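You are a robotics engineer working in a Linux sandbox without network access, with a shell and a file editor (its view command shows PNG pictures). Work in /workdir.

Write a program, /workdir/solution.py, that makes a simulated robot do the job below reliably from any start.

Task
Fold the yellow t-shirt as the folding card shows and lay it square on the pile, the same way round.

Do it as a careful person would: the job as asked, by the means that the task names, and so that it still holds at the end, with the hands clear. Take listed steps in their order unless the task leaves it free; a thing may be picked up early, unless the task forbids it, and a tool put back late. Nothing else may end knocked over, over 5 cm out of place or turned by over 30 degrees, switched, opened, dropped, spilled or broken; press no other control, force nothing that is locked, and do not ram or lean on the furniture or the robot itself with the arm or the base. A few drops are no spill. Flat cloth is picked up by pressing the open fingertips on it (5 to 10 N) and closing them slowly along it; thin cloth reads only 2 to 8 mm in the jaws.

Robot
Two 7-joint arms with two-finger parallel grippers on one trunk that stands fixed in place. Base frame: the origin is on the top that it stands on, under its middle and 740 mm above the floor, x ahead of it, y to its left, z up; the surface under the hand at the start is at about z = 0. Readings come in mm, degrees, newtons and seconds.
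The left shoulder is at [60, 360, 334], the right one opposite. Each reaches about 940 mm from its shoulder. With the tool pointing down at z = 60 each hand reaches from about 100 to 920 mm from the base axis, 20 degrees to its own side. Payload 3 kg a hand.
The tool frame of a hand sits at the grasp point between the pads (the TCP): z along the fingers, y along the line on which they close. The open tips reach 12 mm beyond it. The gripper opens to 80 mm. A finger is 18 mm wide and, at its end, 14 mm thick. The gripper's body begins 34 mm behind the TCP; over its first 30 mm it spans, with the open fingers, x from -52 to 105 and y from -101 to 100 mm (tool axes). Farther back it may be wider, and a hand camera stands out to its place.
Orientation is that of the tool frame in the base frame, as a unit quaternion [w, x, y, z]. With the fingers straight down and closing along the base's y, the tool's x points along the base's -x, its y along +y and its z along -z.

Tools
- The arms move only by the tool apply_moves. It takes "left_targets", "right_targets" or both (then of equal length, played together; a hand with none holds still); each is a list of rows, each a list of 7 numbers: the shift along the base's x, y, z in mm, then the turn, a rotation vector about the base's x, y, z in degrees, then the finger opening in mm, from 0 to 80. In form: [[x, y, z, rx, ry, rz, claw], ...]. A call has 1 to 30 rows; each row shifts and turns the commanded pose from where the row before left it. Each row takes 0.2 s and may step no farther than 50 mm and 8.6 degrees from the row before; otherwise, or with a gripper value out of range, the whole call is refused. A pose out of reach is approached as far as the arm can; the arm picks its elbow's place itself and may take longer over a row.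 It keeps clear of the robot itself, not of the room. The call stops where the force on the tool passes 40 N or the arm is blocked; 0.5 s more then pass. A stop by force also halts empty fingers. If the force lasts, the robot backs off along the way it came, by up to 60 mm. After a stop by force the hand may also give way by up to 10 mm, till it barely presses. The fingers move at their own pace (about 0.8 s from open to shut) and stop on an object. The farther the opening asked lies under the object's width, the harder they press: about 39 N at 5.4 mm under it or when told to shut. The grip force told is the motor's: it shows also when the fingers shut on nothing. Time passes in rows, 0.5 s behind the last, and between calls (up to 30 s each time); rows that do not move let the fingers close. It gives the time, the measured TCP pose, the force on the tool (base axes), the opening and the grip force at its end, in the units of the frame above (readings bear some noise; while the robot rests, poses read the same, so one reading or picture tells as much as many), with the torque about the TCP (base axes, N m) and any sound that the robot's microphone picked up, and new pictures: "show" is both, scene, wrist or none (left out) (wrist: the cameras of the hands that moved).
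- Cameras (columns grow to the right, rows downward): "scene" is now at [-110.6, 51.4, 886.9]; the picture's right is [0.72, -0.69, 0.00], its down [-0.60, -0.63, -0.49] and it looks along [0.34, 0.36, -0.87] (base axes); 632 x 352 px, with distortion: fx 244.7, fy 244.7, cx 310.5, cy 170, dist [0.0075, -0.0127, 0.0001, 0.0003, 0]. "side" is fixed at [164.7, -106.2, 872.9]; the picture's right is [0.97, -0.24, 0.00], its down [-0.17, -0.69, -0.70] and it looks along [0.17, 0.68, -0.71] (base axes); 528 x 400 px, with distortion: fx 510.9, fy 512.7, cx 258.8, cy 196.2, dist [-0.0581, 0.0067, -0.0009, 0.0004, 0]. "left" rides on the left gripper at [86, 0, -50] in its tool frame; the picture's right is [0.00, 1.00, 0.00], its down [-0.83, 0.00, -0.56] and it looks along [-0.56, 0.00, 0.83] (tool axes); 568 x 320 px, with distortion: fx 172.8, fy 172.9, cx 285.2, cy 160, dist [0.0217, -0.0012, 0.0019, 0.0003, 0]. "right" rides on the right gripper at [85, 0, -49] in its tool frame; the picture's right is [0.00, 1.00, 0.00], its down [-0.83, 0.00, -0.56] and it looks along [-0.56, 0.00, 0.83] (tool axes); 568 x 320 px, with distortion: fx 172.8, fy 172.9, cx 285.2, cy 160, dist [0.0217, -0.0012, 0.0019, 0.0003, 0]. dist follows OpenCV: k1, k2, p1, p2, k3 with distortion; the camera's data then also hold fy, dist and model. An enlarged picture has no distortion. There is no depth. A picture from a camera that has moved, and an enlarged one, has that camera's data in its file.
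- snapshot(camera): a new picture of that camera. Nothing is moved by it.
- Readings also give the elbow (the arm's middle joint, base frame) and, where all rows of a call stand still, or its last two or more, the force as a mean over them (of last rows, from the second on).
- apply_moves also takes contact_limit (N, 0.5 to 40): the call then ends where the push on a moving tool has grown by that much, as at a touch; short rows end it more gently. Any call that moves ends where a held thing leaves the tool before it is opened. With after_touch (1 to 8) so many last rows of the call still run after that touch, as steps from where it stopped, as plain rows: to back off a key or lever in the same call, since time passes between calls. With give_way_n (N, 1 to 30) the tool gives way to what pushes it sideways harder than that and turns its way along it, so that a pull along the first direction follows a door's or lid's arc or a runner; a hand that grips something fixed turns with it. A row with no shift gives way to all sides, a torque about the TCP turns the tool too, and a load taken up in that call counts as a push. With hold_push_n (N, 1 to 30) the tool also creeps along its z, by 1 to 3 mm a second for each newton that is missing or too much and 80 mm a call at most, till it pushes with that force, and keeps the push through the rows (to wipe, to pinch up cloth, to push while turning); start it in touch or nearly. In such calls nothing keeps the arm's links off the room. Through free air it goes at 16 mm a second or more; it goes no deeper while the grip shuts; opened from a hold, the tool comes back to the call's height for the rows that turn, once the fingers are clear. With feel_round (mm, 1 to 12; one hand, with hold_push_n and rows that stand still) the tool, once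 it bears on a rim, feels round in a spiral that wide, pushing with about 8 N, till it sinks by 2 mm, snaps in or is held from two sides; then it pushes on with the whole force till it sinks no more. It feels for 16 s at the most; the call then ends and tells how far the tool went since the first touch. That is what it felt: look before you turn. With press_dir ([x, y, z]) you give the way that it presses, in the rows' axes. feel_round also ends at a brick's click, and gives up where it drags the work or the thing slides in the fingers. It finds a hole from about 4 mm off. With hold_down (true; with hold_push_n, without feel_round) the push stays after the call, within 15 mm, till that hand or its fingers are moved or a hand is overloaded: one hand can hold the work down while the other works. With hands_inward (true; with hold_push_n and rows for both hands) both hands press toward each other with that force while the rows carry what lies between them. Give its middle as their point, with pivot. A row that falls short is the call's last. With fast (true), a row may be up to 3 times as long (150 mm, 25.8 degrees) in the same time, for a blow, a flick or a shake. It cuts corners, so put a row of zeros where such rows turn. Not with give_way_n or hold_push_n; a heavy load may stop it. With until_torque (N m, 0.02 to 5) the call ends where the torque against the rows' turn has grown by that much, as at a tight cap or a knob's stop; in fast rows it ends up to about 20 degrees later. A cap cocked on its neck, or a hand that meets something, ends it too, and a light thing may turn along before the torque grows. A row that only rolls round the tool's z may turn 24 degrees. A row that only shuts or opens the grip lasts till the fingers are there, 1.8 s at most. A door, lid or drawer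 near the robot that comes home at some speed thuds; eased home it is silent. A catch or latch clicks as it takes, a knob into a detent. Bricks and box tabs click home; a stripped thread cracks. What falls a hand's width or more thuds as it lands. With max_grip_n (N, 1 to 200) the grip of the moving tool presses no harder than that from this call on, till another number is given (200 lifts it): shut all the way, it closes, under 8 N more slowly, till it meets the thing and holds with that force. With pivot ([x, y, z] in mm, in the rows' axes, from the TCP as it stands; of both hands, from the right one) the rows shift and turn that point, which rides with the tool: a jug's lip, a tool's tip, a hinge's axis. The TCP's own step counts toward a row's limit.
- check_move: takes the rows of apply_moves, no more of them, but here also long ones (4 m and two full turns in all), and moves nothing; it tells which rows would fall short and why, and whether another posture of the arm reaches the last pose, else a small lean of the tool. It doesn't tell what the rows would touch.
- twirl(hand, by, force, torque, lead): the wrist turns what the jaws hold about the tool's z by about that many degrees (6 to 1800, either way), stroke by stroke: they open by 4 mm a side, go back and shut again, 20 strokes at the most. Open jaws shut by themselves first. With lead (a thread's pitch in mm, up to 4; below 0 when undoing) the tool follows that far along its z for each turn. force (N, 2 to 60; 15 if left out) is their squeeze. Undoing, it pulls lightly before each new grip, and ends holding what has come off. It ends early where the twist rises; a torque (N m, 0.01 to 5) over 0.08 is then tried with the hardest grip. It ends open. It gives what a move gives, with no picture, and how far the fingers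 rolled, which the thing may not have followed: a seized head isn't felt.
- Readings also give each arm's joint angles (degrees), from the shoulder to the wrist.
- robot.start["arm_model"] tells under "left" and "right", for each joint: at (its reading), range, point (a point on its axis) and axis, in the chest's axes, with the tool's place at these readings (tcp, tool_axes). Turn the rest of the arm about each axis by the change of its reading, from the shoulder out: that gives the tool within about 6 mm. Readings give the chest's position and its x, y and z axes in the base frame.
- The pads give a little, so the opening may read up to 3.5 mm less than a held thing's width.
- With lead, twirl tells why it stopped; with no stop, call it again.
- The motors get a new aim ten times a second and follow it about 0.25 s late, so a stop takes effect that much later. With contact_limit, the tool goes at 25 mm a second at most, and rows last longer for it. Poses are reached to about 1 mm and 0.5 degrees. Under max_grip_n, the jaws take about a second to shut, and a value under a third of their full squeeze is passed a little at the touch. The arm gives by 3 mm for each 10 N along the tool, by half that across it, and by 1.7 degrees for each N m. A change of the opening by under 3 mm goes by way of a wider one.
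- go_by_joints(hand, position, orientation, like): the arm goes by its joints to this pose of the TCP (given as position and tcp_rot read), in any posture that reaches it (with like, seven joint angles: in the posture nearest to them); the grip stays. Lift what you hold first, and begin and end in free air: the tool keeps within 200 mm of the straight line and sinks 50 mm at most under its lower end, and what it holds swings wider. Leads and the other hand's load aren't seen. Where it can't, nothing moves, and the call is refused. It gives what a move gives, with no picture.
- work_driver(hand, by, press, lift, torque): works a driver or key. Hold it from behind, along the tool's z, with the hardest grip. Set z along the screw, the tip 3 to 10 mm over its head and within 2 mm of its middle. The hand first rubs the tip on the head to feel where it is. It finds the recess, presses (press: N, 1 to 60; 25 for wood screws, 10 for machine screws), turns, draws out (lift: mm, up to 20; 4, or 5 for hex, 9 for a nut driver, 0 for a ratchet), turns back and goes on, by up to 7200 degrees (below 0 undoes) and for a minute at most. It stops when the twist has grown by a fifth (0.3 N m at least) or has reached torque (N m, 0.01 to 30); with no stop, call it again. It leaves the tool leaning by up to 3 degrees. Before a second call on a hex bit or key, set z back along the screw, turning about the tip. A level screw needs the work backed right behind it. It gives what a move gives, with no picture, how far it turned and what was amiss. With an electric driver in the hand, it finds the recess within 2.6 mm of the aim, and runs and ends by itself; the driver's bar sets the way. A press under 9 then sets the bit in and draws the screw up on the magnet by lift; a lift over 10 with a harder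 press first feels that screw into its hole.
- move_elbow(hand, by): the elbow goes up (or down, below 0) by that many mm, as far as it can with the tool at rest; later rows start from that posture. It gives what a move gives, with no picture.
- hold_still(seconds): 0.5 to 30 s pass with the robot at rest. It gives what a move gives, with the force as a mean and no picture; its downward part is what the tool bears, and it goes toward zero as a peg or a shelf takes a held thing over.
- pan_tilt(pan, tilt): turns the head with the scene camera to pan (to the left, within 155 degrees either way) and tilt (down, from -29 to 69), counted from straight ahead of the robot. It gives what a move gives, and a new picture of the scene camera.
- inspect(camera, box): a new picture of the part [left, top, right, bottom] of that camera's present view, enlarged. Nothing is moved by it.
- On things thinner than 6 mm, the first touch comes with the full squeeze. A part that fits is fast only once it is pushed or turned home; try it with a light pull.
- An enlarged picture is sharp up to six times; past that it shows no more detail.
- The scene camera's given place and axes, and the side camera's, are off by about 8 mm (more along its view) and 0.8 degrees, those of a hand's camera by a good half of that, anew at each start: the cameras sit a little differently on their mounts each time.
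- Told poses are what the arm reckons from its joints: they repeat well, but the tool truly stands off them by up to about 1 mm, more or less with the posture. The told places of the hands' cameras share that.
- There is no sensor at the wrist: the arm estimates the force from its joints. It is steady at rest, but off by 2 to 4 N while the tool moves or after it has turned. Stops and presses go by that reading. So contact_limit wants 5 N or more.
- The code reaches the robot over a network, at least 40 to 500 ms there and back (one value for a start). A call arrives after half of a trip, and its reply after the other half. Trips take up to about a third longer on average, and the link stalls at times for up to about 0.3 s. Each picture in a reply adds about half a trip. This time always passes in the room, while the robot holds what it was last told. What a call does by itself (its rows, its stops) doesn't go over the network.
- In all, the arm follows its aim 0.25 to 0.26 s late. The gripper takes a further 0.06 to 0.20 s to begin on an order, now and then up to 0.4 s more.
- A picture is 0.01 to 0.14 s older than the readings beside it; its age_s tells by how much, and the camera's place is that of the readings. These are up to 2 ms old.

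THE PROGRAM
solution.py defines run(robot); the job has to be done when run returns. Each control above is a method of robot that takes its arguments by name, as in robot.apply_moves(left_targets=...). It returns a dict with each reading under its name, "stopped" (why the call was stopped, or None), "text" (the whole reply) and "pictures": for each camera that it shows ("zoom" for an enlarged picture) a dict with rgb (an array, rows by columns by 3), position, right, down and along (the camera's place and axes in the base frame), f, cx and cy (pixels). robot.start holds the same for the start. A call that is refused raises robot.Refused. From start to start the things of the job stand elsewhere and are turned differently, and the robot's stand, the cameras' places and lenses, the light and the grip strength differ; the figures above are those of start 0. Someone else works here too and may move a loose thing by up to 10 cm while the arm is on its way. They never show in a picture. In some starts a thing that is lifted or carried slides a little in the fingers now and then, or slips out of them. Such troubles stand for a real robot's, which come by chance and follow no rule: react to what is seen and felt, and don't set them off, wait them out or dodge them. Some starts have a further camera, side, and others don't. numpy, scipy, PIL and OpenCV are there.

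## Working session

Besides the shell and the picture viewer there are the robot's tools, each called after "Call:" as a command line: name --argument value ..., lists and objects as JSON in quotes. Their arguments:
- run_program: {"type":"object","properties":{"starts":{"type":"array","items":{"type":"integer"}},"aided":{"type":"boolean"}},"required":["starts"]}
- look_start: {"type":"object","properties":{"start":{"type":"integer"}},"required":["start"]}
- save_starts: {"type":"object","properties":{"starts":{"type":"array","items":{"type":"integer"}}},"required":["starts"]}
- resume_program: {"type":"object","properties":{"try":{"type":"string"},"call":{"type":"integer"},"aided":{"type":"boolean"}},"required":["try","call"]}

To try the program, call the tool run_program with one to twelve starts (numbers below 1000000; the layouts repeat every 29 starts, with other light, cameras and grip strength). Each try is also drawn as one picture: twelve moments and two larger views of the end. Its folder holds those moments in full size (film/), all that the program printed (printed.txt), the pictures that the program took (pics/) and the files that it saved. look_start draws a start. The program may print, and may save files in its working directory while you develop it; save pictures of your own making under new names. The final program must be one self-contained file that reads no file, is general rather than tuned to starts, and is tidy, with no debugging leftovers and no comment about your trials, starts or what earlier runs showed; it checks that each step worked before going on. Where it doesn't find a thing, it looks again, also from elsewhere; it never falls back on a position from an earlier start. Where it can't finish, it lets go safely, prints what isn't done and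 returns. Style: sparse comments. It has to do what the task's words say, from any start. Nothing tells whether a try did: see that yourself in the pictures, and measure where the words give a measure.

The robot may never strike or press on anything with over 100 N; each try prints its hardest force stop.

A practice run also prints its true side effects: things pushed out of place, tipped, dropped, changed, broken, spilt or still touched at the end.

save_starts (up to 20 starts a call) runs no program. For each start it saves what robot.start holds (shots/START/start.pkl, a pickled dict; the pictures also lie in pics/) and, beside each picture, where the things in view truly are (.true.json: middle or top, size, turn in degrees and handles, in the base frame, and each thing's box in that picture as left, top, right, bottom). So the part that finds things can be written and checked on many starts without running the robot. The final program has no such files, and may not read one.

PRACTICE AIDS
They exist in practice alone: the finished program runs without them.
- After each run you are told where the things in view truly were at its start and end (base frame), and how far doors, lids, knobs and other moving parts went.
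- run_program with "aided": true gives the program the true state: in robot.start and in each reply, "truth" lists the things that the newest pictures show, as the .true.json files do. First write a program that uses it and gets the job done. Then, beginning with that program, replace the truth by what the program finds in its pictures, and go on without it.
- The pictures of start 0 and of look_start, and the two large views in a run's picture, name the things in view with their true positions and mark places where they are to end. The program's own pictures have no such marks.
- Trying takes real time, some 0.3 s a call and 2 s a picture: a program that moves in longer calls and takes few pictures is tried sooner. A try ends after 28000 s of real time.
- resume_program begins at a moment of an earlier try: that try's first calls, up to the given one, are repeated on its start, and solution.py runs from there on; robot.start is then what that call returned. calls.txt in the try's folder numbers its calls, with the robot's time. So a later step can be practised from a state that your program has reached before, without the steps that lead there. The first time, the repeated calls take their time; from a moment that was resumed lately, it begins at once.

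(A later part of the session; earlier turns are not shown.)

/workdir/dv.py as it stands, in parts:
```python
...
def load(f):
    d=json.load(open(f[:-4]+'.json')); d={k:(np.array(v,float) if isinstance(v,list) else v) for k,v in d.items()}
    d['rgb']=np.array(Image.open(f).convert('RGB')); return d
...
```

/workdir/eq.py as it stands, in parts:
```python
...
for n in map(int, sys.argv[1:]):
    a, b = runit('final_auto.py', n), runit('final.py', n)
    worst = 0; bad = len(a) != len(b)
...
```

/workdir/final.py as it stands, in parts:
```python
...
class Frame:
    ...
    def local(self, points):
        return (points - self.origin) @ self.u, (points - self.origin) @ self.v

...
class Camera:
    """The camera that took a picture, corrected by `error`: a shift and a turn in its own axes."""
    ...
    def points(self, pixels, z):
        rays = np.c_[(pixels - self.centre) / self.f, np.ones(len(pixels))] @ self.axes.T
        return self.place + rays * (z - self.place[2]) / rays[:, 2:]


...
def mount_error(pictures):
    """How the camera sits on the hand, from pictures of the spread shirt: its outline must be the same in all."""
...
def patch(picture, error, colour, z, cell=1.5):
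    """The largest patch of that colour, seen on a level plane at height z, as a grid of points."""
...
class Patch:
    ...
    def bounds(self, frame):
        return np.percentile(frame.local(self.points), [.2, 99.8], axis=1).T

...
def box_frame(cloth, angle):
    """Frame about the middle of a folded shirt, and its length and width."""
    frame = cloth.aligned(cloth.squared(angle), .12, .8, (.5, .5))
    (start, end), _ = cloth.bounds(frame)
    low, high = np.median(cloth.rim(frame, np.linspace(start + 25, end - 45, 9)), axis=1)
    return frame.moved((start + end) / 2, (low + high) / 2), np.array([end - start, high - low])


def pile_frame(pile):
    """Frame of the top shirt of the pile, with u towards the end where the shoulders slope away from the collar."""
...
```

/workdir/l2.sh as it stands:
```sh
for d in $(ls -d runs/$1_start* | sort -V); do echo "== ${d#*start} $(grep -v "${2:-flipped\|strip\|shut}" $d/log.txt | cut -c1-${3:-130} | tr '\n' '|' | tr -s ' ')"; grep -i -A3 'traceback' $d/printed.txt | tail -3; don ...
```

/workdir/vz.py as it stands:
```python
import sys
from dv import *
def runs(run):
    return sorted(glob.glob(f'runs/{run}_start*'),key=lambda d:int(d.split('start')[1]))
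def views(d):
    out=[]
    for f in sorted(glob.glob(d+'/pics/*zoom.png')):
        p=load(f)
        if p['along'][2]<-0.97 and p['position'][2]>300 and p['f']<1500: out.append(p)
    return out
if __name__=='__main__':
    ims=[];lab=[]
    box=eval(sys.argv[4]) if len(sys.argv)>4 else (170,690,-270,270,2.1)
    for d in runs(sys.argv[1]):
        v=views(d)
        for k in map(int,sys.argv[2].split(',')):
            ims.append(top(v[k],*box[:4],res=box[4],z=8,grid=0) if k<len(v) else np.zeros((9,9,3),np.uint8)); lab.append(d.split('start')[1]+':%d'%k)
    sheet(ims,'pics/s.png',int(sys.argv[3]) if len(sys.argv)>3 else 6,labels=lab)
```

Call:
run_program --starts '[522,523,524,525,526,527,528,529,530,531,532,533]'

```text
start 522: the program ran to its end; ended at 260 s after 121 calls; force stops 0; side effects: none; picture: runs/081_start522/film.png
truly, at the start (base frame, mm): yellow t-shirt middle [436.0, 450.0, 2.0], its own corners (two of the hem, then the upper outer ends) [[193.0, 600.0, 2.0], [217.0, 268.0, 2.0], [568.0, 207.0, 3.0], [533.0, 710.0, 3.0]], the middle of its top edge [639.0, 465.0, 2.0], 100% lying open; leaflet middle [689.0, -50.0, 133.0], turned -90.0 degrees; black thumb nut middle [436.0, -46.0, 70.0], turned -90.0 degrees; small wire guard middle [350.0, 40.0, 77.0], turned -90.0 degrees; cracked propeller middle [350.0, 40.0, 40.0], turned -70.0 degrees; exhaust fan middle [350.0, 40.0, 37.0], turned -90.0 degrees; black thumb nut middle [264.0, 126.0, 70.0], turned -90.0 degrees; scrap tray middle [472.0, -200.0, 13.0], turned -90.0 degrees; folded red t-shirt middle [276.0, 782.0, 31.0], turned -83.0 degrees; folded blue t-shirt middle [287.0, 792.0, 10.0], turned -85.0 degrees
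truly, at the end (base frame, mm): yellow t-shirt middle [263.0, 785.0, 53.0], its own corners (two of the hem, then the upper outer ends) [[361.0, 831.0, 51.0], [358.0, 782.0, 50.0], [279.0, 793.0, 64.0], [295.0, 757.0, 50.0]], the middle of its top edge [358.0, 815.0, 49.0], 27% lying open; folded red t-shirt middle [276.0, 782.0, 31.0], turned -83.0 degrees; folded blue t-shirt middle [287.0, 792.0, 10.0], turned -85.0 degrees; worm shaft middle [390.0, -641.0, 19.0], turned -90.0 degrees; shaft rest middle [390.0, -640.0, 11.0], turned -90.0 degrees

start 523: the program ran to its end; ended at 229 s after 116 calls; force stops 0; side effects: none; picture: runs/081_start523/film.png
truly, at the start (base frame, mm): yellow t-shirt middle [436.0, 301.0, 2.0], its own corners (two of the hem, then the upper outer ends) [[193.0, 450.0, 2.0], [217.0, 118.0, 2.0], [568.0, 57.0, 3.0], [533.0, 560.0, 3.0]], the middle of its top edge [638.0, 315.0, 2.0], 100% lying open; leaflet middle [689.0, -200.0, 133.0], turned -90.0 degrees; folded red t-shirt middle [249.0, 595.0, 31.0], turned -64.0 degrees; folded blue t-shirt middle [256.0, 601.0, 10.0], turned -67.0 degrees; exhaust fan middle [350.0, -110.0, 37.0], turned -90.0 degrees; folding card middle [657.0, 755.0, 107.0], turned -91.0 degrees
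truly, at the end (base frame, mm): yellow t-shirt middle [266.0, 590.0, 49.0], its own corners (two of the hem, then the upper outer ends) [[375.0, 554.0, 51.0], [362.0, 495.0, 13.0], [333.0, 602.0, 57.0], [280.0, 615.0, 50.0]], the middle of its top edge [303.0, 652.0, 49.0], 32% lying open; folded red t-shirt middle [249.0, 595.0, 31.0], turned -64.0 degrees; folded blue t-shirt middle [256.0, 601.0, 10.0], turned -67.0 degrees; black thumb nut middle [436.0, -196.0, 70.0], turned -90.0 degrees
Not done: lay it square on the pile (the edges stand off the pile's by: [[-2. 18.]
 [67. 25.]] mm, where 0 were expected)

start 524: the program ran to its end; ended at 224 s after 102 calls; force stops 1, the hardest at 40 N; side effects: none; picture: runs/081_start524/film.png
truly, at the start (base frame, mm): yellow t-shirt middle [436.0, 1.0, 2.0], its own corners (two of the hem, then the upper outer ends) [[193.0, 150.0, 2.0], [217.0, -182.0, 2.0], [568.0, -243.0, 3.0], [533.0, 260.0, 3.0]], the middle of its top edge [639.0, 15.0, 2.0], 100% lying open; folding card middle [676.0, 372.0, 107.0], turned -86.0 degrees; small wire guard middle [350.0, -410.0, 77.0], turned -90.0 degrees; spinner nut middle [350.0, -410.0, 61.0], turned -90.0 degrees; black thumb nut middle [436.0, -496.0, 70.0], turned -90.0 degrees; cracked propeller middle [350.0, -410.0, 40.0], turned -70.0 degrees; exhaust fan middle [350.0, -410.0, 37.0], turned -90.0 degrees; leaflet middle [689.0, -500.0, 133.0], turned -90.0 degrees; black thumb nut middle [264.0, -324.0, 70.0], turned -90.0 degrees; folded red t-shirt middle [343.0, 393.0, 31.0], turned -120.0 degrees; folded blue t-shirt middle [352.0, 395.0, 10.0], turned -123.0 degrees
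truly, at the end (base frame, mm): yellow t-shirt middle [329.0, 399.0, 53.0], its own corners (two of the hem, then the upper outer ends) [[428.0, 374.0, 54.0], [403.0, 329.0, 51.0], [350.0, 396.0, 67.0], [333.0, 341.0, 57.0]], the middle of its top edge [416.0, 341.0, 46.0], 26% lying open; small wire guard middle [350.0, -410.0, 77.0], turned -90.0 degrees; black thumb nut middle [436.0, -496.0, 70.0], turned -90.0 degrees; spinner nut middle [350.0, -410.0, 61.0], turned -90.0 degrees; cracked propeller middle [350.0, -410.0, 40.0], turned -70.0 degrees; exhaust fan middle [350.0, -410.0, 37.0], turned -90.0 degrees; folded red t-shirt middle [343.0, 393.0, 31.0], turned -120.0 degrees; black thumb nut middle [264.0, -324.0, 70.0], turned -90.0 degrees; folded blue t-shirt middle [352.0, 395.0, 10.0], turned -123.0 degrees; leaflet middle [689.0, -500.0, 133.0], turned -90.0 degrees; folding card middle [676.0, 372.0, 107.0], turned -86.0 degrees

start 525: the program ran to its end; ended at 244 s after 114 calls; force stops 0; side effects: none; picture: runs/081_start525/film.png
truly, at the start (base frame, mm): yellow t-shirt middle [436.0, -100.0, 2.0], its own corners (two of the hem, then the upper outer ends) [[193.0, 50.0, 2.0], [217.0, -282.0, 2.0], [568.0, -343.0, 3.0], [533.0, 160.0, 3.0]], the middle of its top edge [639.0, -85.0, 2.0], 100% lying open; folding card middle [657.0, 332.0, 107.0], turned -94.0 degrees; small wire guard middle [350.0, -510.0, 77.0], turned -90.0 degrees; black thumb nut middle [264.0, -424.0, 70.0], turned -90.0 degrees; spinner nut middle [350.0, -510.0, 61.0], turned -90.0 degrees; cracked propeller middle [350.0, -510.0, 40.0], turned -70.0 degrees; exhaust fan middle [350.0, -510.0, 37.0], turned -90.0 degrees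; black thumb nut middle [436.0, -596.0, 70.0], turned -90.0 degrees
truly, at the end (base frame, mm): yellow t-shirt middle [269.0, 225.0, 53.0], its own corners (two of the hem, then the upper outer ends) [[359.0, 253.0, 57.0], [364.0, 197.0, 52.0], [310.0, 249.0, 46.0], [289.0, 201.0, 64.0]], the middle of its top edge [376.0, 208.0, 46.0], 27% lying open; small wire guard middle [350.0, -510.0, 77.0], turned -90.0 degrees; spinner nut middle [350.0, -510.0, 61.0], turned -90.0 degrees; black thumb nut middle [264.0, -424.0, 70.0], turned -90.0 degrees; black thumb nut middle [436.0, -596.0, 70.0], turned -90.0 degrees; folded red t-shirt middle [273.0, 225.0, 31.0], turned -96.0 degrees; cracked propeller middle [350.0, -510.0, 40.0], turned -70.0 degrees; exhaust fan middle [350.0, -510.0, 37.0], turned -90.0 degrees; folded blue t-shirt middle [283.0, 221.0, 10.0], turned -98.0 degrees

start 526: the program ran to its end; ended at 265 s after 111 calls; force stops 0; side effects: none; picture: runs/081_start526/film.png
truly, at the start (base frame, mm): yellow t-shirt middle [436.0, 100.0, 2.0], its own corners (two of the hem, then the upper outer ends) [[193.0, 250.0, 2.0], [217.0, -82.0, 2.0], [568.0, -143.0, 3.0], [533.0, 360.0, 3.0]], the middle of its top edge [639.0, 115.0, 2.0], 100% lying open; folded red t-shirt middle [292.0, 453.0, 31.0], turned -64.0 degrees; folded blue t-shirt middle [299.0, 459.0, 10.0], turned -67.0 degrees; folding card middle [662.0, 548.0, 107.0], turned -88.0 degrees; leaflet middle [689.0, -400.0, 133.0], turned -90.0 degrees; small wire guard middle [350.0, -310.0, 77.0], turned -90.0 degrees; spinner nut middle [350.0, -310.0, 61.0], turned -90.0 degrees; black thumb nut middle [436.0, -396.0, 70.0], turned -90.0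 degrees
truly, at the end (base frame, mm): yellow t-shirt middle [278.0, 452.0, 54.0], its own corners (two of the hem, then the upper outer ends) [[346.0, 520.0, 52.0], [379.0, 477.0, 54.0], [304.0, 478.0, 67.0], [330.0, 434.0, 51.0]], the middle of its top edge [373.0, 497.0, 43.0], 26% lying open; black thumb nut middle [436.0, -396.0, 70.0], turned -90.0 degrees; small wire guard middle [350.0, -310.0, 77.0], turned -90.0 degrees; spinner nut middle [350.0, -310.0, 61.0], turned -90.0 degrees; folded red t-shirt middle [292.0, 453.0, 31.0], turned -64.0 degrees; cracked propeller middle [350.0, -310.0, 40.0], turned -70.0 degrees; exhaust fan middle [350.0, -310.0, 37.0], turned -90.0 degrees; folded blue t-shirt middle [299.0, 459.0, 10.0], turned -67.0 degrees; black thumb nut middle [264.0, -224.0, 70.0], turned -90.0 degrees; scrap tray middle [472.0, -550.0, 13.0], turned -90.0 degrees; new propeller middle [270.0, -535.0, 13.0], turned -93.0 degrees; leaflet middle [689.0, -400.0, 133.0], turned -90.0 degrees

start 527: the program ran to its end; ended at 221 s after 102 calls; force stops 0; side effects: none; picture: runs/081_start527/film.png
truly, at the start (base frame, mm): yellow t-shirt middle [436.0, 0.0, 2.0], its own corners (two of the hem, then the upper outer ends) [[193.0, 150.0, 2.0], [217.0, -182.0, 2.0], [568.0, -243.0, 3.0], [533.0, 260.0, 3.0]], the middle of its top edge [639.0, 15.0, 2.0], 100% lying open; folding card middle [672.0, 443.0, 107.0], turned -90.0 degrees; folded red t-shirt middle [343.0, 375.0, 31.0], turned -101.0 degrees; folded blue t-shirt middle [353.0, 373.0, 10.0], turned -104.0 degrees; leaflet middle [689.0, -500.0, 133.0], turned -90.0 degrees; small wire guard middle [350.0, -410.0, 77.0], turned -90.0 degrees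; spinner nut middle [350.0, -410.0, 61.0], turned -90.0 degrees; black thumb nut middle [436.0, -496.0, 70.0], turned -90.0 degrees; cracked propeller middle [350.0, -410.0, 40.0], turned -70.0 degrees; black thumb nut middle [264.0, -324.0, 70.0], turned -90.0 degrees; exhaust fan middle [350.0, -410.0, 37.0], turned -90.0 degrees
truly, at the end (base frame, mm): yellow t-shirt middle [333.0, 378.0, 53.0], its own corners (two of the hem, then the upper outer ends) [[430.0, 409.0, 51.0], [415.0, 337.0, 51.0], [357.0, 395.0, 65.0], [359.0, 325.0, 51.0]], the middle of its top edge [444.0, 371.0, 43.0], 27% lying open; small wire guard middle [350.0, -410.0, 77.0], turned -90.0 degrees; black thumb nut middle [436.0, -496.0, 70.0], turned -90.0 degrees; spinner nut middle [350.0, -410.0, 61.0], turned -90.0 degrees; cracked propeller middle [350.0, -410.0, 40.0], turned -70.0 degrees; exhaust fan middle [350.0, -410.0, 37.0], turned -90.0 degrees; black thumb nut middle [264.0, -324.0, 70.0], turned -90.0 degrees; folded red t-shirt middle [343.0, 375.0, 31.0], turned -101.0 degrees; folded blue t-shirt middle [353.0, 373.0, 10.0], turned -104.0 degrees; leaflet middle [689.0, -500.0, 133.0], turned -90.0 degrees; folding card middle [672.0, 443.0, 107.0], turned -90.0 degrees

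start 528: the program ran to its end; ended at 230 s after 115 calls; force stops 0; side effects: none; picture: runs/081_start528/film.png
truly, at the start (base frame, mm): yellow t-shirt middle [436.0, 201.0, 2.0], its own corners (two of the hem, then the upper outer ends) [[193.0, 350.0, 2.0], [217.0, 18.0, 2.0], [568.0, -43.0, 3.0], [533.0, 460.0, 3.0]], the middle of its top edge [638.0, 215.0, 2.0], 100% lying open; folding card middle [651.0, 646.0, 107.0], turned -93.0 degrees; folded red t-shirt middle [250.0, 525.0, 31.0], turned -88.0 degrees; folded blue t-shirt middle [260.0, 529.0, 10.0], turned -91.0 degrees; leaflet middle [689.0, -300.0, 133.0], turned -90.0 degrees; small wire guard middle [350.0, -210.0, 77.0], turned -90.0 degrees; cracked propeller middle [350.0, -210.0, 40.0], turned -70.0 degrees; exhaust fan middle [350.0, -210.0, 37.0], turned -90.0 degrees
truly, at the end (base frame, mm): yellow t-shirt middle [233.0, 530.0, 53.0], its own corners (two of the hem, then the upper outer ends) [[318.0, 566.0, 51.0], [324.0, 497.0, 49.0], [273.0, 541.0, 66.0], [255.0, 494.0, 49.0]], the middle of its top edge [339.0, 523.0, 44.0], 28% lying open; black thumb nut middle [436.0, -296.0, 70.0], turned -90.0 degrees; folded red t-shirt middle [250.0, 525.0, 31.0], turned -88.0 degrees; folded blue t-shirt middle [260.0, 529.0, 10.0], turned -91.0 degrees; small wire guard middle [350.0, -210.0, 77.0], turned -90.0 degrees; scrap tray middle [472.0, -450.0, 13.0], turned -90.0 degrees; spinner nut middle [350.0, -210.0, 61.0], turned -90.0 degrees; new propeller middle [270.0, -435.0, 13.0], turned -93.0 degrees; cracked propeller middle [350.0, -210.0, 40.0], turned -70.0 degrees; exhaust fan middle [350.0, -210.0, 37.0], turned -90.0 degrees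; leaflet middle [689.0, -300.0, 133.0], turned -90.0 degrees

start 529: the program ran to its end; ended at 269 s after 126 calls; force stops 0; side effects: none; picture: runs/081_start529/film.png
truly, at the start (base frame, mm): yellow t-shirt middle [402.0, 426.0, 2.0], its own corners (two of the hem, then the upper outer ends) [[161.0, 578.0, 2.0], [181.0, 246.0, 2.0], [532.0, 181.0, 3.0], [501.0, 684.0, 3.0]], the middle of its top edge [604.0, 438.0, 2.0], 100% lying open; leaflet middle [639.0, -50.0, 133.0], turned -90.0 degrees; black thumb nut middle [386.0, -46.0, 70.0], turned -90.0 degrees; small wire guard middle [300.0, 40.0, 77.0], turned -90.0 degrees; cracked propeller middle [300.0, 40.0, 40.0], turned -70.0 degrees; exhaust fan middle [300.0, 40.0, 37.0], turned -90.0 degrees; folded red t-shirt middle [273.0, 839.0, 31.0], turned -56.0 degrees; folded blue t-shirt middle [278.0, 844.0, 10.0], turned -59.0 degrees; scrap tray middle [422.0, -200.0, 13.0], turned -90.0 degrees
truly, at the end (base frame, mm): yellow t-shirt middle [265.0, 834.0, 53.0], its own corners (two of the hem, then the upper outer ends) [[334.0, 922.0, 52.0], [369.0, 877.0, 58.0], [293.0, 850.0, 69.0], [274.0, 798.0, 50.0]], the middle of its top edge [340.0, 896.0, 55.0], 26% lying open; folded red t-shirt middle [273.0, 839.0, 31.0], turned -56.0 degrees; folded blue t-shirt middle [278.0, 844.0, 10.0], turned -59.0 degrees; worm shaft middle [340.0, -640.0, 19.0], turned -90.0 degrees; folding card middle [630.0, 899.0, 107.0], turned -90.0 degrees

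start 530: the program ran to its end; ended at 200 s after 102 calls; force stops 0; side effects: none; picture: runs/081_start530/film.png
truly, at the start (base frame, mm): yellow t-shirt middle [436.0, 1.0, 2.0], its own corners (two of the hem, then the upper outer ends) [[193.0, 150.0, 2.0], [217.0, -182.0, 2.0], [568.0, -243.0, 3.0], [533.0, 260.0, 3.0]], the middle of its top edge [639.0, 15.0, 2.0], 100% lying open; folding card middle [684.0, 407.0, 107.0], turned -92.0 degrees; small wire guard middle [350.0, -410.0, 77.0], turned -90.0 degrees; spinner nut middle [350.0, -410.0, 61.0], turned -90.0 degrees; folded red t-shirt middle [421.0, 392.0, 31.0], turned -78.0 degrees; black thumb nut middle [264.0, -324.0, 70.0], turned -90.0 degrees; cracked propeller middle [350.0, -410.0, 40.0], turned -70.0 degrees; exhaust fan middle [350.0, -410.0, 37.0], turned -90.0 degrees; black thumb nut middle [436.0, -496.0, 70.0], turned -90.0 degrees; folded blue t-shirt middle [432.0, 404.0, 10.0], turned -81.0 degrees; leaflet middle [689.0, -500.0, 133.0], turned -90.0 degrees
truly, at the end (base frame, mm): yellow t-shirt middle [412.0, 390.0, 54.0], its own corners (two of the hem, then the upper outer ends) [[479.0, 455.0, 53.0], [498.0, 366.0, 56.0], [437.0, 421.0, 62.0], [463.0, 374.0, 47.0]], the middle of its top edge [520.0, 411.0, 43.0], 28% lying open; small wire guard middle [350.0, -410.0, 77.0], turned -90.0 degrees; black thumb nut middle [436.0, -496.0, 70.0], turned -90.0 degrees; spinner nut middle [350.0, -410.0, 61.0], turned -90.0 degrees; cracked propeller middle [350.0, -410.0, 40.0], turned -70.0 degrees; exhaust fan middle [350.0, -410.0, 37.0], turned -90.0 degrees; folded red t-shirt middle [421.0, 392.0, 31.0], turned -78.0 degrees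; black thumb nut middle [264.0, -324.0, 70.0], turned -90.0 degrees; folding card middle [684.0, 407.0, 107.0], turned -92.0 degrees; folded blue t-shirt middle [432.0, 404.0, 10.0], turned -81.0 degrees; leaflet middle [689.0, -500.0, 133.0], turned -90.0 degrees

start 531: the program ran to its end; ended at 234 s after 116 calls; force stops 0; side effects: none; picture: runs/081_start531/film.png
truly, at the start (base frame, mm): yellow t-shirt middle [436.0, 301.0, 2.0], its own corners (two of the hem, then the upper outer ends) [[193.0, 450.0, 2.0], [217.0, 118.0, 2.0], [568.0, 57.0, 3.0], [533.0, 560.0, 3.0]], the middle of its top edge [638.0, 315.0, 2.0], 100% lying open; folded red t-shirt middle [209.0, 610.0, 31.0], turned -78.0 degrees; small wire guard middle [350.0, -110.0, 77.0], turned -90.0 degrees; leaflet middle [689.0, -200.0, 133.0], turned -90.0 degrees; folded blue t-shirt middle [219.0, 623.0, 10.0], turned -81.0 degrees; black thumb nut middle [436.0, -196.0, 70.0], turned -90.0 degrees; cracked propeller middle [350.0, -110.0, 40.0], turned -70.0 degrees; exhaust fan middle [350.0, -110.0, 37.0], turned -90.0 degrees; black thumb nut middle [264.0, -24.0, 70.0], turned -90.0 degrees; folding card middle [665.0, 731.0, 107.0], turned -99.0 degrees
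truly, at the end (base frame, mm): yellow t-shirt middle [198.0, 610.0, 53.0], its own corners (two of the hem, then the upper outer ends) [[279.0, 660.0, 51.0], [307.0, 605.0, 49.0], [222.0, 638.0, 65.0], [240.0, 589.0, 49.0]], the middle of its top edge [302.0, 638.0, 43.0], 27% lying open; folded red t-shirt middle [209.0, 610.0, 31.0], turned -78.0 degrees; folded blue t-shirt middle [219.0, 623.0, 10.0], turned -81.0 degrees; black thumb nut middle [436.0, -196.0, 70.0], turned -90.0 degrees; scrap tray middle [472.0, -350.0, 13.0], turned -90.0 degrees; new propeller middle [270.0, -335.0, 13.0], turned -93.0 degrees

start 532: the program ran to its end; ended at 205 s after 101 calls; force stops 0; side effects: none; picture: runs/081_start532/film.png
truly, at the start (base frame, mm): yellow t-shirt middle [436.0, 1.0, 2.0], its own corners (two of the hem, then the upper outer ends) [[193.0, 150.0, 2.0], [217.0, -182.0, 2.0], [568.0, -243.0, 3.0], [533.0, 260.0, 3.0]], the middle of its top edge [639.0, 15.0, 2.0], 100% lying open; folding card middle [664.0, 400.0, 107.0], turned -98.0 degrees; leaflet middle [689.0, -500.0, 133.0], turned -90.0 degrees; folded red t-shirt middle [335.0, 371.0, 31.0], turned -100.0 degrees; black thumb nut middle [436.0, -496.0, 70.0], turned -90.0 degrees; folded blue t-shirt middle [345.0, 368.0, 10.0], turned -102.0 degrees; small wire guard middle [350.0, -410.0, 77.0], turned -90.0 degrees; spinner nut middle [350.0, -410.0, 61.0], turned -90.0 degrees; cracked propeller middle [350.0, -410.0, 40.0], turned -70.0 degrees; exhaust fan middle [350.0, -410.0, 37.0], turned -90.0 degrees; black thumb nut middle [264.0, -324.0, 70.0], turned -90.0 degrees
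truly, at the end (base frame, mm): yellow t-shirt middle [329.0, 374.0, 53.0], its own corners (two of the hem, then the upper outer ends) [[428.0, 394.0, 51.0], [424.0, 333.0, 56.0], [361.0, 394.0, 63.0], [365.0, 328.0, 57.0]], the middle of its top edge [432.0, 361.0, 47.0], 27% lying open; small wire guard middle [350.0, -410.0, 77.0], turned -90.0 degrees; black thumb nut middle [436.0, -496.0, 70.0], turned -90.0 degrees; spinner nut middle [350.0, -410.0, 61.0], turned -90.0 degrees; cracked propeller middle [350.0, -410.0, 40.0], turned -70.0 degrees; exhaust fan middle [350.0, -410.0, 37.0], turned -90.0 degrees; black thumb nut middle [264.0, -324.0, 70.0], turned -90.0 degrees; folded red t-shirt middle [335.0, 371.0, 31.0], turned -100.0 degrees; folded blue t-shirt middle [345.0, 368.0, 10.0], turned -102.0 degrees; folding card middle [664.0, 400.0, 107.0], turned -98.0 degrees; leaflet middle [689.0, -500.0, 133.0], turned -90.0 degrees

start 533: the program ran to its end; ended at 203 s after 99 calls; force stops 0; side effects: none; picture: runs/081_start533/film.png
truly, at the start (base frame, mm): yellow t-shirt middle [436.0, 0.0, 2.0], its own corners (two of the hem, then the upper outer ends) [[193.0, 150.0, 2.0], [217.0, -182.0, 2.0], [568.0, -243.0, 3.0], [533.0, 260.0, 3.0]], the middle of its top edge [639.0, 15.0, 2.0], 100% lying open; folding card middle [666.0, 418.0, 107.0], turned -89.0 degrees; folded red t-shirt middle [347.0, 392.0, 31.0], turned -94.0 degrees; folded blue t-shirt middle [357.0, 391.0, 10.0], turned -97.0 degrees; leaflet middle [689.0, -500.0, 133.0], turned -90.0 degrees; small wire guard middle [350.0, -410.0, 77.0], turned -90.0 degrees; black thumb nut middle [436.0, -496.0, 70.0], turned -90.0 degrees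; cracked propeller middle [350.0, -410.0, 40.0], turned -70.0 degrees; exhaust fan middle [350.0, -410.0, 37.0], turned -90.0 degrees; black thumb nut middle [264.0, -324.0, 70.0], turned -90.0 degrees
truly, at the end (base frame, mm): yellow t-shirt middle [338.0, 396.0, 53.0], its own corners (two of the hem, then the upper outer ends) [[424.0, 415.0, 51.0], [440.0, 368.0, 51.0], [356.0, 411.0, 68.0], [385.0, 366.0, 50.0]], the middle of its top edge [439.0, 395.0, 55.0], 26% lying open; small wire guard middle [350.0, -410.0, 77.0], turned -90.0 degrees; black thumb nut middle [436.0, -496.0, 70.0], turned -90.0 degrees; cracked propeller middle [350.0, -410.0, 40.0], turned -70.0 degrees; exhaust fan middle [350.0, -410.0, 37.0], turned -90.0 degrees; black thumb nut middle [264.0, -324.0, 70.0], turned -90.0 degrees; folded red t-shirt middle [347.0, 392.0, 31.0], turned -94.0 degrees; folded blue t-shirt middle [357.0, 391.0, 10.0], turned -97.0 degrees; folding card middle [666.0, 418.0, 107.0], turned -89.0 degrees; leaflet middle [689.0, -500.0, 133.0], turned -90.0 degrees
```

```bash
cd /workdir && cat wb2.py; cat vq.py; ls runs/081_start523 runs/081_start523/pics; cat runs/081_start523/calls.txt | cut -c1-160 | tail -75
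```

```text
from vz import load
import glob, re, numpy as np
def mod(src):
    G={}; exec(''.join(open(f'{src}/{f}.py').read() for f in 'a_geom b_plan c_arms d_see'.split()),G); G['note']=lambda *a:None; return G
O,N=mod('src_071'),mod('src')
np.set_printoptions(precision=1, suppress=True, linewidth=200)
R=[]
for d in sorted(glob.glob('runs/0[67]1_start*')+glob.glob('runs/058_start*')):
    fs=sorted(glob.glob(d+'/pics/*zoom.png'))
    if len(fs)<6: continue
    P=[load(f) for f in fs[:3]+fs[3:4]+fs[-1:]]; row=[]
    for G in (O,N):
        e=G['mount_error'](P[:3]); sh=G['patch'](P[0],e,G['yellow'],3); f=G['spread_frame'](sh); b=sh.bounds(f)
        try: pf,sz=G['pile_frame'](G['patch'](P[3],e,G['red'],35))
        except Exception: pf,sz=G['Frame']([0,0],0),[0,0]
        row+=[b[0,1],b[1,1]-b[1,0],*pf.origin,pf.angle,*sz]
    R.append(row); 
    if '481' in d: print(d,np.array(row))
R=np.array(R); ok=R[:,5]>190
print(R[ok].mean(0)); print(R[ok].std(0)); print((R[ok,7:]-R[ok,:7]).mean(0),(R[ok,7:]-R[ok,:7]).std(0))
import sys
from vz import *
exec(open('vs.py').read().split("Z=dict")[0].split('from vz import *')[1])
ims=[];lab=[];px=int(sys.argv[2])
for a in sys.argv[3:]:
    run,k,z=a.split(':'); d=glob.glob(f'runs/{run}*')[0]; p=load(sorted(glob.glob(d+'/pics/*zoom.png'))[int(k)]); c=yc(p,float(z)); hf=150 if float(z)>16 else 230
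    ims.append(top(p,c[0]-hf,c[0]+hf,c[1]-hf,c[1]+hf,res=2*hf/px,z=float(z),grid=0)); lab.append(a)
sheet(ims,'pics/s.png',int(sys.argv[1]),labels=lab)
runs/081_start523:
calls.txt
film
film.png
pics
printed.txt
solution.py

runs/081_start523/pics:
000_left.json
000_left.png
000_right.json
000_right.png
000_scene.json
000_scene.png
000_side.json
000_side.png
005_zoom.json
005_zoom.png
008_zoom.json
008_zoom.png
010_zoom.json
010_zoom.png
013_zoom.json
013_zoom.png
032_zoom.json
032_zoom.png
050_zoom.json
050_zoom.png
064_zoom.json
064_zoom.png
083_zoom.json
083_zoom.png
103_zoom.json
103_zoom.png
105_zoom.json
105_zoom.png
107_zoom.json
107_zoom.png
121_zoom.json
121_zoom.png
142_zoom.json
142_zoom.png
42 87.1 s apply_moves
43 88.1 s apply_moves
44 89.1 s apply_moves
45 90.1 s apply_moves
46 93.2 s apply_moves
47 94.4 s apply_moves
48 95.8 s apply_moves
49 98.0 s go_by_joints
50 98.1 s inspect
51 101.0 s go_by_joints
52 104.0 s go_by_joints
53 106.1 s apply_moves
54 107.2 s apply_moves
55 109.0 s apply_moves
56 114.2 s apply_moves
57 115.6 s apply_moves
58 117.0 s apply_moves
59 118.6 s apply_moves
60 120.4 s apply_moves
61 122.7 s go_by_joints
62 124.1 s apply_moves
63 128.0 s go_by_joints
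64 128.1 s inspect
65 131.5 s go_by_joints
66 134.7 s go_by_joints
67 137.2 s apply_moves
68 141.1 s apply_moves
69 142.1 s apply_moves
70 143.1 s apply_moves
71 144.1 s apply_moves
72 147.2 s apply_moves
73 151.8 s apply_moves
74 153.4 s apply_moves
75 155.5 s apply_moves
76 157.3 s apply_moves
77 160.1 s go_by_joints
78 161.5 s apply_moves
79 164.6 s go_by_joints
80 164.7 s inspect
81 165.9 s go_by_joints
82 166.0 s inspect
83 168.6 s go_by_joints
84 168.7 s inspect
85 172.7 s go_by_joints
86 174.3 s apply_moves
87 175.3 s apply_moves
88 176.3 s apply_moves
89 177.4 s apply_moves
90 178.4 s apply_moves
91 179.4 s apply_moves
92 184.8 s apply_moves
93 185.8 s apply_moves
94 187.4 s apply_moves
95 192.7 s go_by_joints
96 192.8 s inspect
97 195.3 s go_by_joints
98 196.7 s apply_moves
99 197.8 s apply_moves
100 198.8 s apply_moves
101 199.8 s apply_moves
102 201.8 s apply_moves
103 207.4 s apply_moves
104 208.2 s apply_moves
105 209.8 s apply_moves
106 210.8 s apply_moves
107 212.2 s apply_moves
108 215.8 s go_by_joints
109 217.2 s apply_moves
110 219.7 s apply_moves
111 221.9 s apply_moves
112 223.5 s apply_moves
113 226.2 s go_by_joints
114 226.3 s inspect
115 228.3 s apply_moves
116 229.3 s apply_moves
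```

View /workdir/runs/081_start523/film.png

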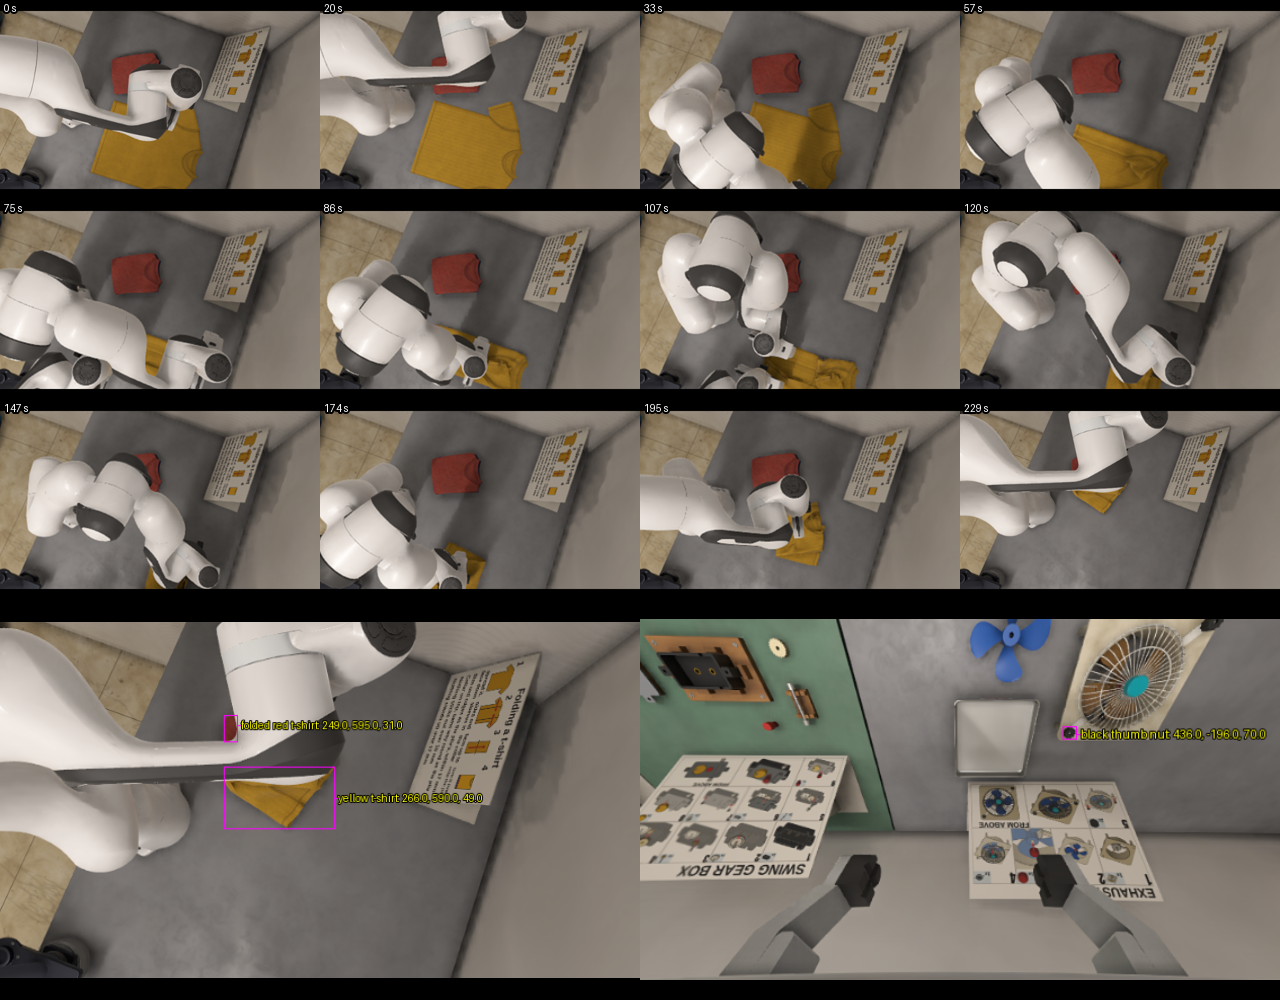

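```bash
cd /workdir && cat > meas.py <<'EOF'
import sys, glob, numpy as np
from vz import load
G={'__name__':'m'}; exec(open('final.py').read(),G); globals().update({k:v for k,v in G.items() if k[0]!='_'})
np.set_printoptions(precision=0, suppress=True, linewidth=200)
for d in sorted(glob.glob(f'runs/{sys.argv[1]}*')):
    fs=sorted(glob.glob(d+'/pics/*zoom.png')); P=[load(f) for f in fs]
    e=mount_error(P[:3]); pile=None
    for p in P[3:-1]:
        r=patch(p,e,red,35)
        if r.area>25e3 and np.linalg.norm(r.middle-Camera(p,e).points(np.array([[p['cx'],p['cy']]]),35)[0,:2])<90: pile,sz=pile_frame(r)
    c=patch(P[-1],e,yellow,58); f,s=box_frame(c,pile.angle)
    print(d[5:], 'uv',np.array(pile.local(f.origin)),'ang %.1f'%(f.angle-pile.angle),'size',s,'pile',sz,'edges',(c.bounds(pile)*[-1,1]-sz[:,None]/2).ravel(), len(fs), open(d+'/printed.txt').read()[:40].strip())
EOF
python meas.py 081; python vq.py 4 330 081_start523:4:4 081_start523:5:10 081_start523:6:18 081_start523:7:18 081_start523:10:18 081_start523:11:18 081_start523:-1:58; cp pics/s.png pics/s1.png; python vq.py 4 330 $(for n in $(seq 522 533); do echo 081_start$n:-1:58; done)
```

```text
081_start522 uv [-3.  4.] ang 4.0 size [209. 184.] pile [214. 177.] edges [ 3. -5.  5. 11.] 13 
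081_start523 uv [ 28. -13.] ang -18.9 size [219. 247.] pile [213. 176.] edges [-2. 18. 67. 25.] 13 Not done: lay it square on the pile (the
081_start524 uv [-7. -3.] ang -3.2 size [216. 182.] pile [212. 175.] edges [ 9. -4.  9.  2.] 12 
081_start525 uv [ 6. -0.] ang -0.9 size [215. 189.] pile [213. 175.] edges [-4.  7. 12.  7.] 13 
081_start526 uv [-0.  3.] ang -0.9 size [213. 180.] pile [213. 176.] edges [ 1. -1. -0.  6.] 12 
081_start527 uv [1. 1.] ang 3.9 size [218. 182.] pile [213. 176.] edges [ 4.  5.  3. 11.] 11 
081_start528 uv [-7.  0.] ang -2.4 size [216. 190.] pile [213. 175.] edges [ 9. -3.  9.  9.] 13 
081_start529 uv [1. 0.] ang -0.4 size [209. 185.] pile [214. 175.] edges [-3. -1.  5.  5.] 13 
081_start530 uv [ 1. -4.] ang 0.2 size [218. 189.] pile [213. 176.] edges [ 1.  4. 11.  8.] 11 Traceback (most recent call last):
  File "/workdir/meas.py", line 11, in <module>
    c=patch(P[-1],e,yellow,58); f,s=box_frame(c,pile.angle)
                                                ^^^^^^^^^^
AttributeError: 'NoneType' object has no attribute 'angle'
```

View /workdir/pics/s1.png

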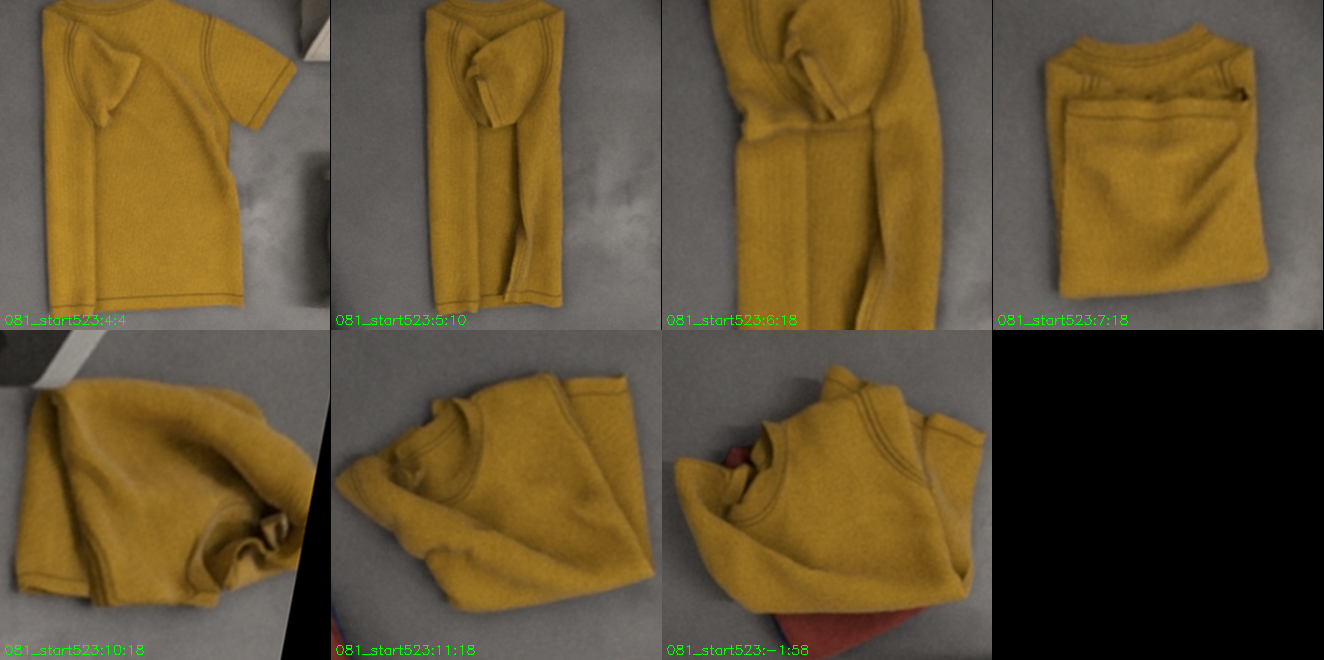

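View /workdir/pics/s.png

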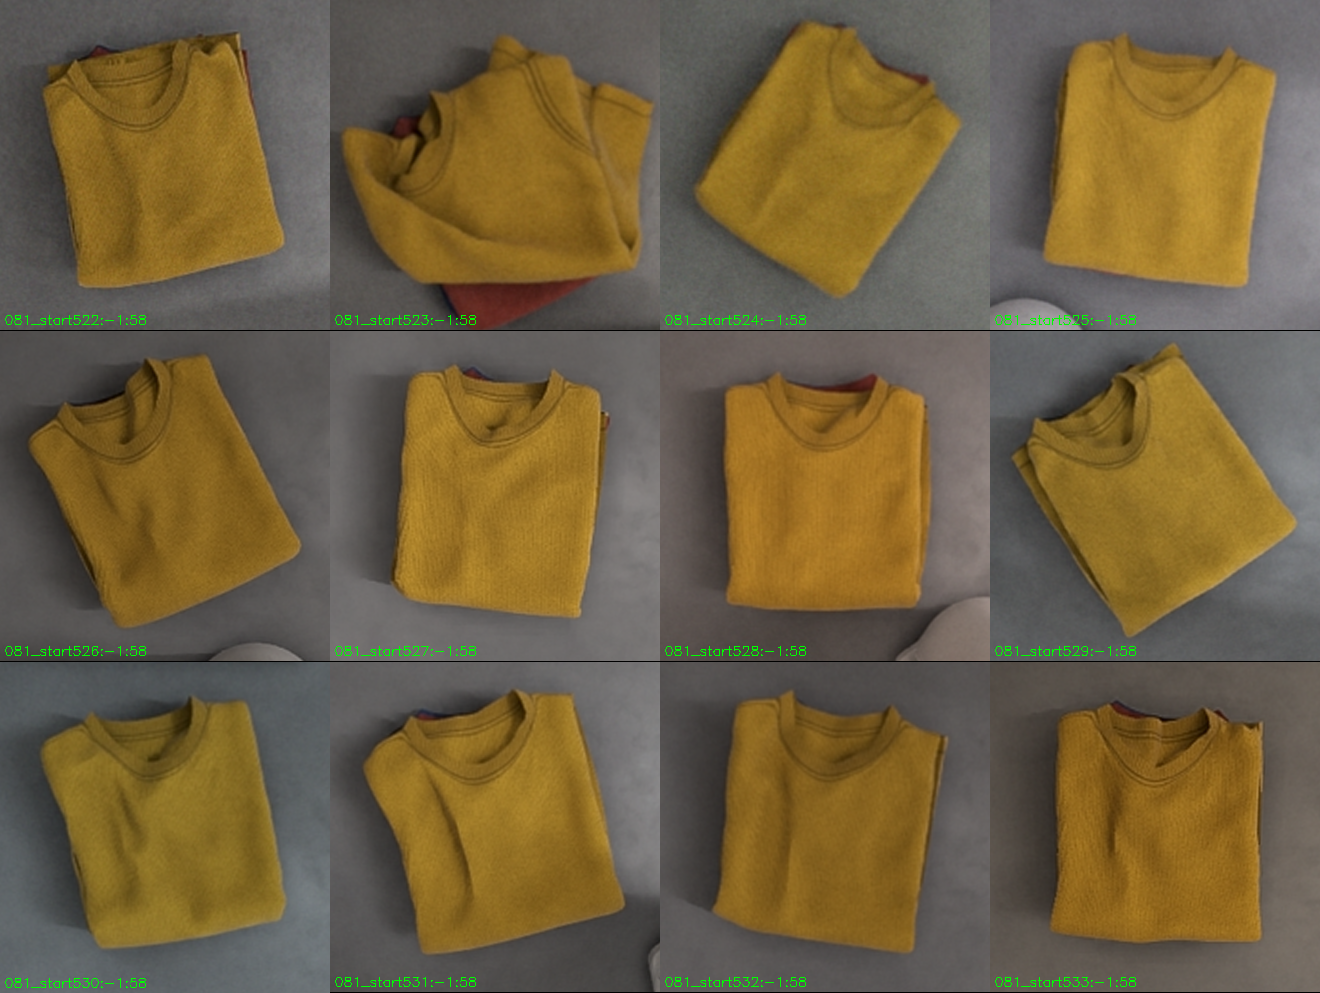

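```bash
cd /workdir && sed -i 's/r.area>25e3 and np.linalg.norm(.*)<90:/r.area>30e3 and np.linalg.norm(r.middle-Camera(p,e).points(np.array([[p["cx"],p["cy"]]]),35)[0,:2])<130:/' meas.py && python meas.py 081_start53; python - <<'EOF'
from PIL import Image
import glob
fs=[f'runs/081_start523/pics/{n}_zoom.png' for n in ('083','103','105','107')]
ims=[Image.open(f) for f in fs]; print([i.size for i in ims])
W=660; ims=[i.resize((W,int(W*i.size[1]/i.size[0]))) for i in ims]
H=ims[0].size[1]; s=Image.new('RGB',(2*W,2*H))
for k,i in enumerate(ims): s.paste(i,((k%2)*W,(k//2)*H))
s.save('pics/s.png')
EOF
ls runs/081_start523/film; cat rs.py | head -60; cat mk.sh; cat r1.py; cat src/dev.py
```

```text
081_start530 uv [ 1. -4.] ang 0.2 size [218. 189.] pile [213. 176.] edges [ 1.  4. 11.  8.] 11 
081_start531 uv [-1. -2.] ang 3.0 size [214. 190.] pile [214. 176.] edges [ 1. -1.  9. 15.] 12 
081_start532 uv [ 2. -0.] ang 1.9 size [215. 185.] pile [213. 176.] edges [-2.  3.  5.  9.] 11 
081_start533 uv [-2.  1.] ang 2.6 size [208. 184.] pile [213. 175.] edges [ 0. -5.  7.  8.] 11 
[(568, 319), (568, 319), (568, 319), (568, 319)]
00_0s.png
01_20s.png
02_33s.png
03_57s.png
04_75s.png
05_86s.png
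06_107s.png
07_120s.png
08_147s.png
09_174s.png
10_195s.png
11_229s.png
# usage: rs.py RUNDIR 'code'  -> builds a resume probe
import sys,re,os
L=open(f'runs/{sys.argv[1]}/log.txt').read()
e=re.search(r'mount \[(.*?)\]',L)[1].split(); p=re.search(r'pile \[(.*?)\]',L)[1].split()
open('p1.py','w').write(f"def run(robot):\n    job = resume(robot, [{','.join(e)}], [{','.join(p)}]); A = job.arms\n    try:\n        "+sys.argv[2].replace('\n','\n        ')+"\n        after(job)\n    except Trouble as e: print(e); note('TROUBLE', e)\n")
os.system('sh mk.sh r1.py p1.py')
cat src/a_geom.py src/b_plan.py src/c_arms.py src/d_see.py src/e_job.py src/dev.py $@ > solution.py
def resume(robot, error, pile):
    job = Job(robot); job.error = np.array(error, float); job.arms.gap = {h: min(80, robot.start[h + "_finger_gap"]) for h in HANDS}
    job.pile = Frame(pile, 0); job.size = np.array([212., 174]); job.arms.widest = max(375, pile[1] + 60); return job
def corners(job):
    if 'truth' in TUNE: note('corners', [np.round(job.pile.local(np.array(c[:2]))) for c in TUNE['truth']['corners']], 'elbow', TUNE['elbow'])
def after(job): corners(job)
TUNE = {}
def setup(job): pass
def after(job): pass
def _fmt(x):
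    if isinstance(x, np.ndarray): x = x.tolist()
    if isinstance(x, (list, tuple)): return '[' + ' '.join(map(_fmt, x)) + ']'
    if isinstance(x, (float, np.floating)): return f'{x:.1f}' if abs(x) < 20 else f'{x:.0f}'
    return str(x)
def note(*a):
    with open('log.txt', 'a') as f: print(*map(_fmt, a), file=f)
def spy(reply):
    if 'truth' not in reply: note('look -')
    for t in reply.get('truth', []):
        if t['name'] == 'yellow t-shirt': note('  top', t['top_z'])
        if t['name'] == 'yellow t-shirt' and t['top_z'] > 50 and t['lies_open'] < .4: TUNE['truth'] = t
def corners(job): pass
```

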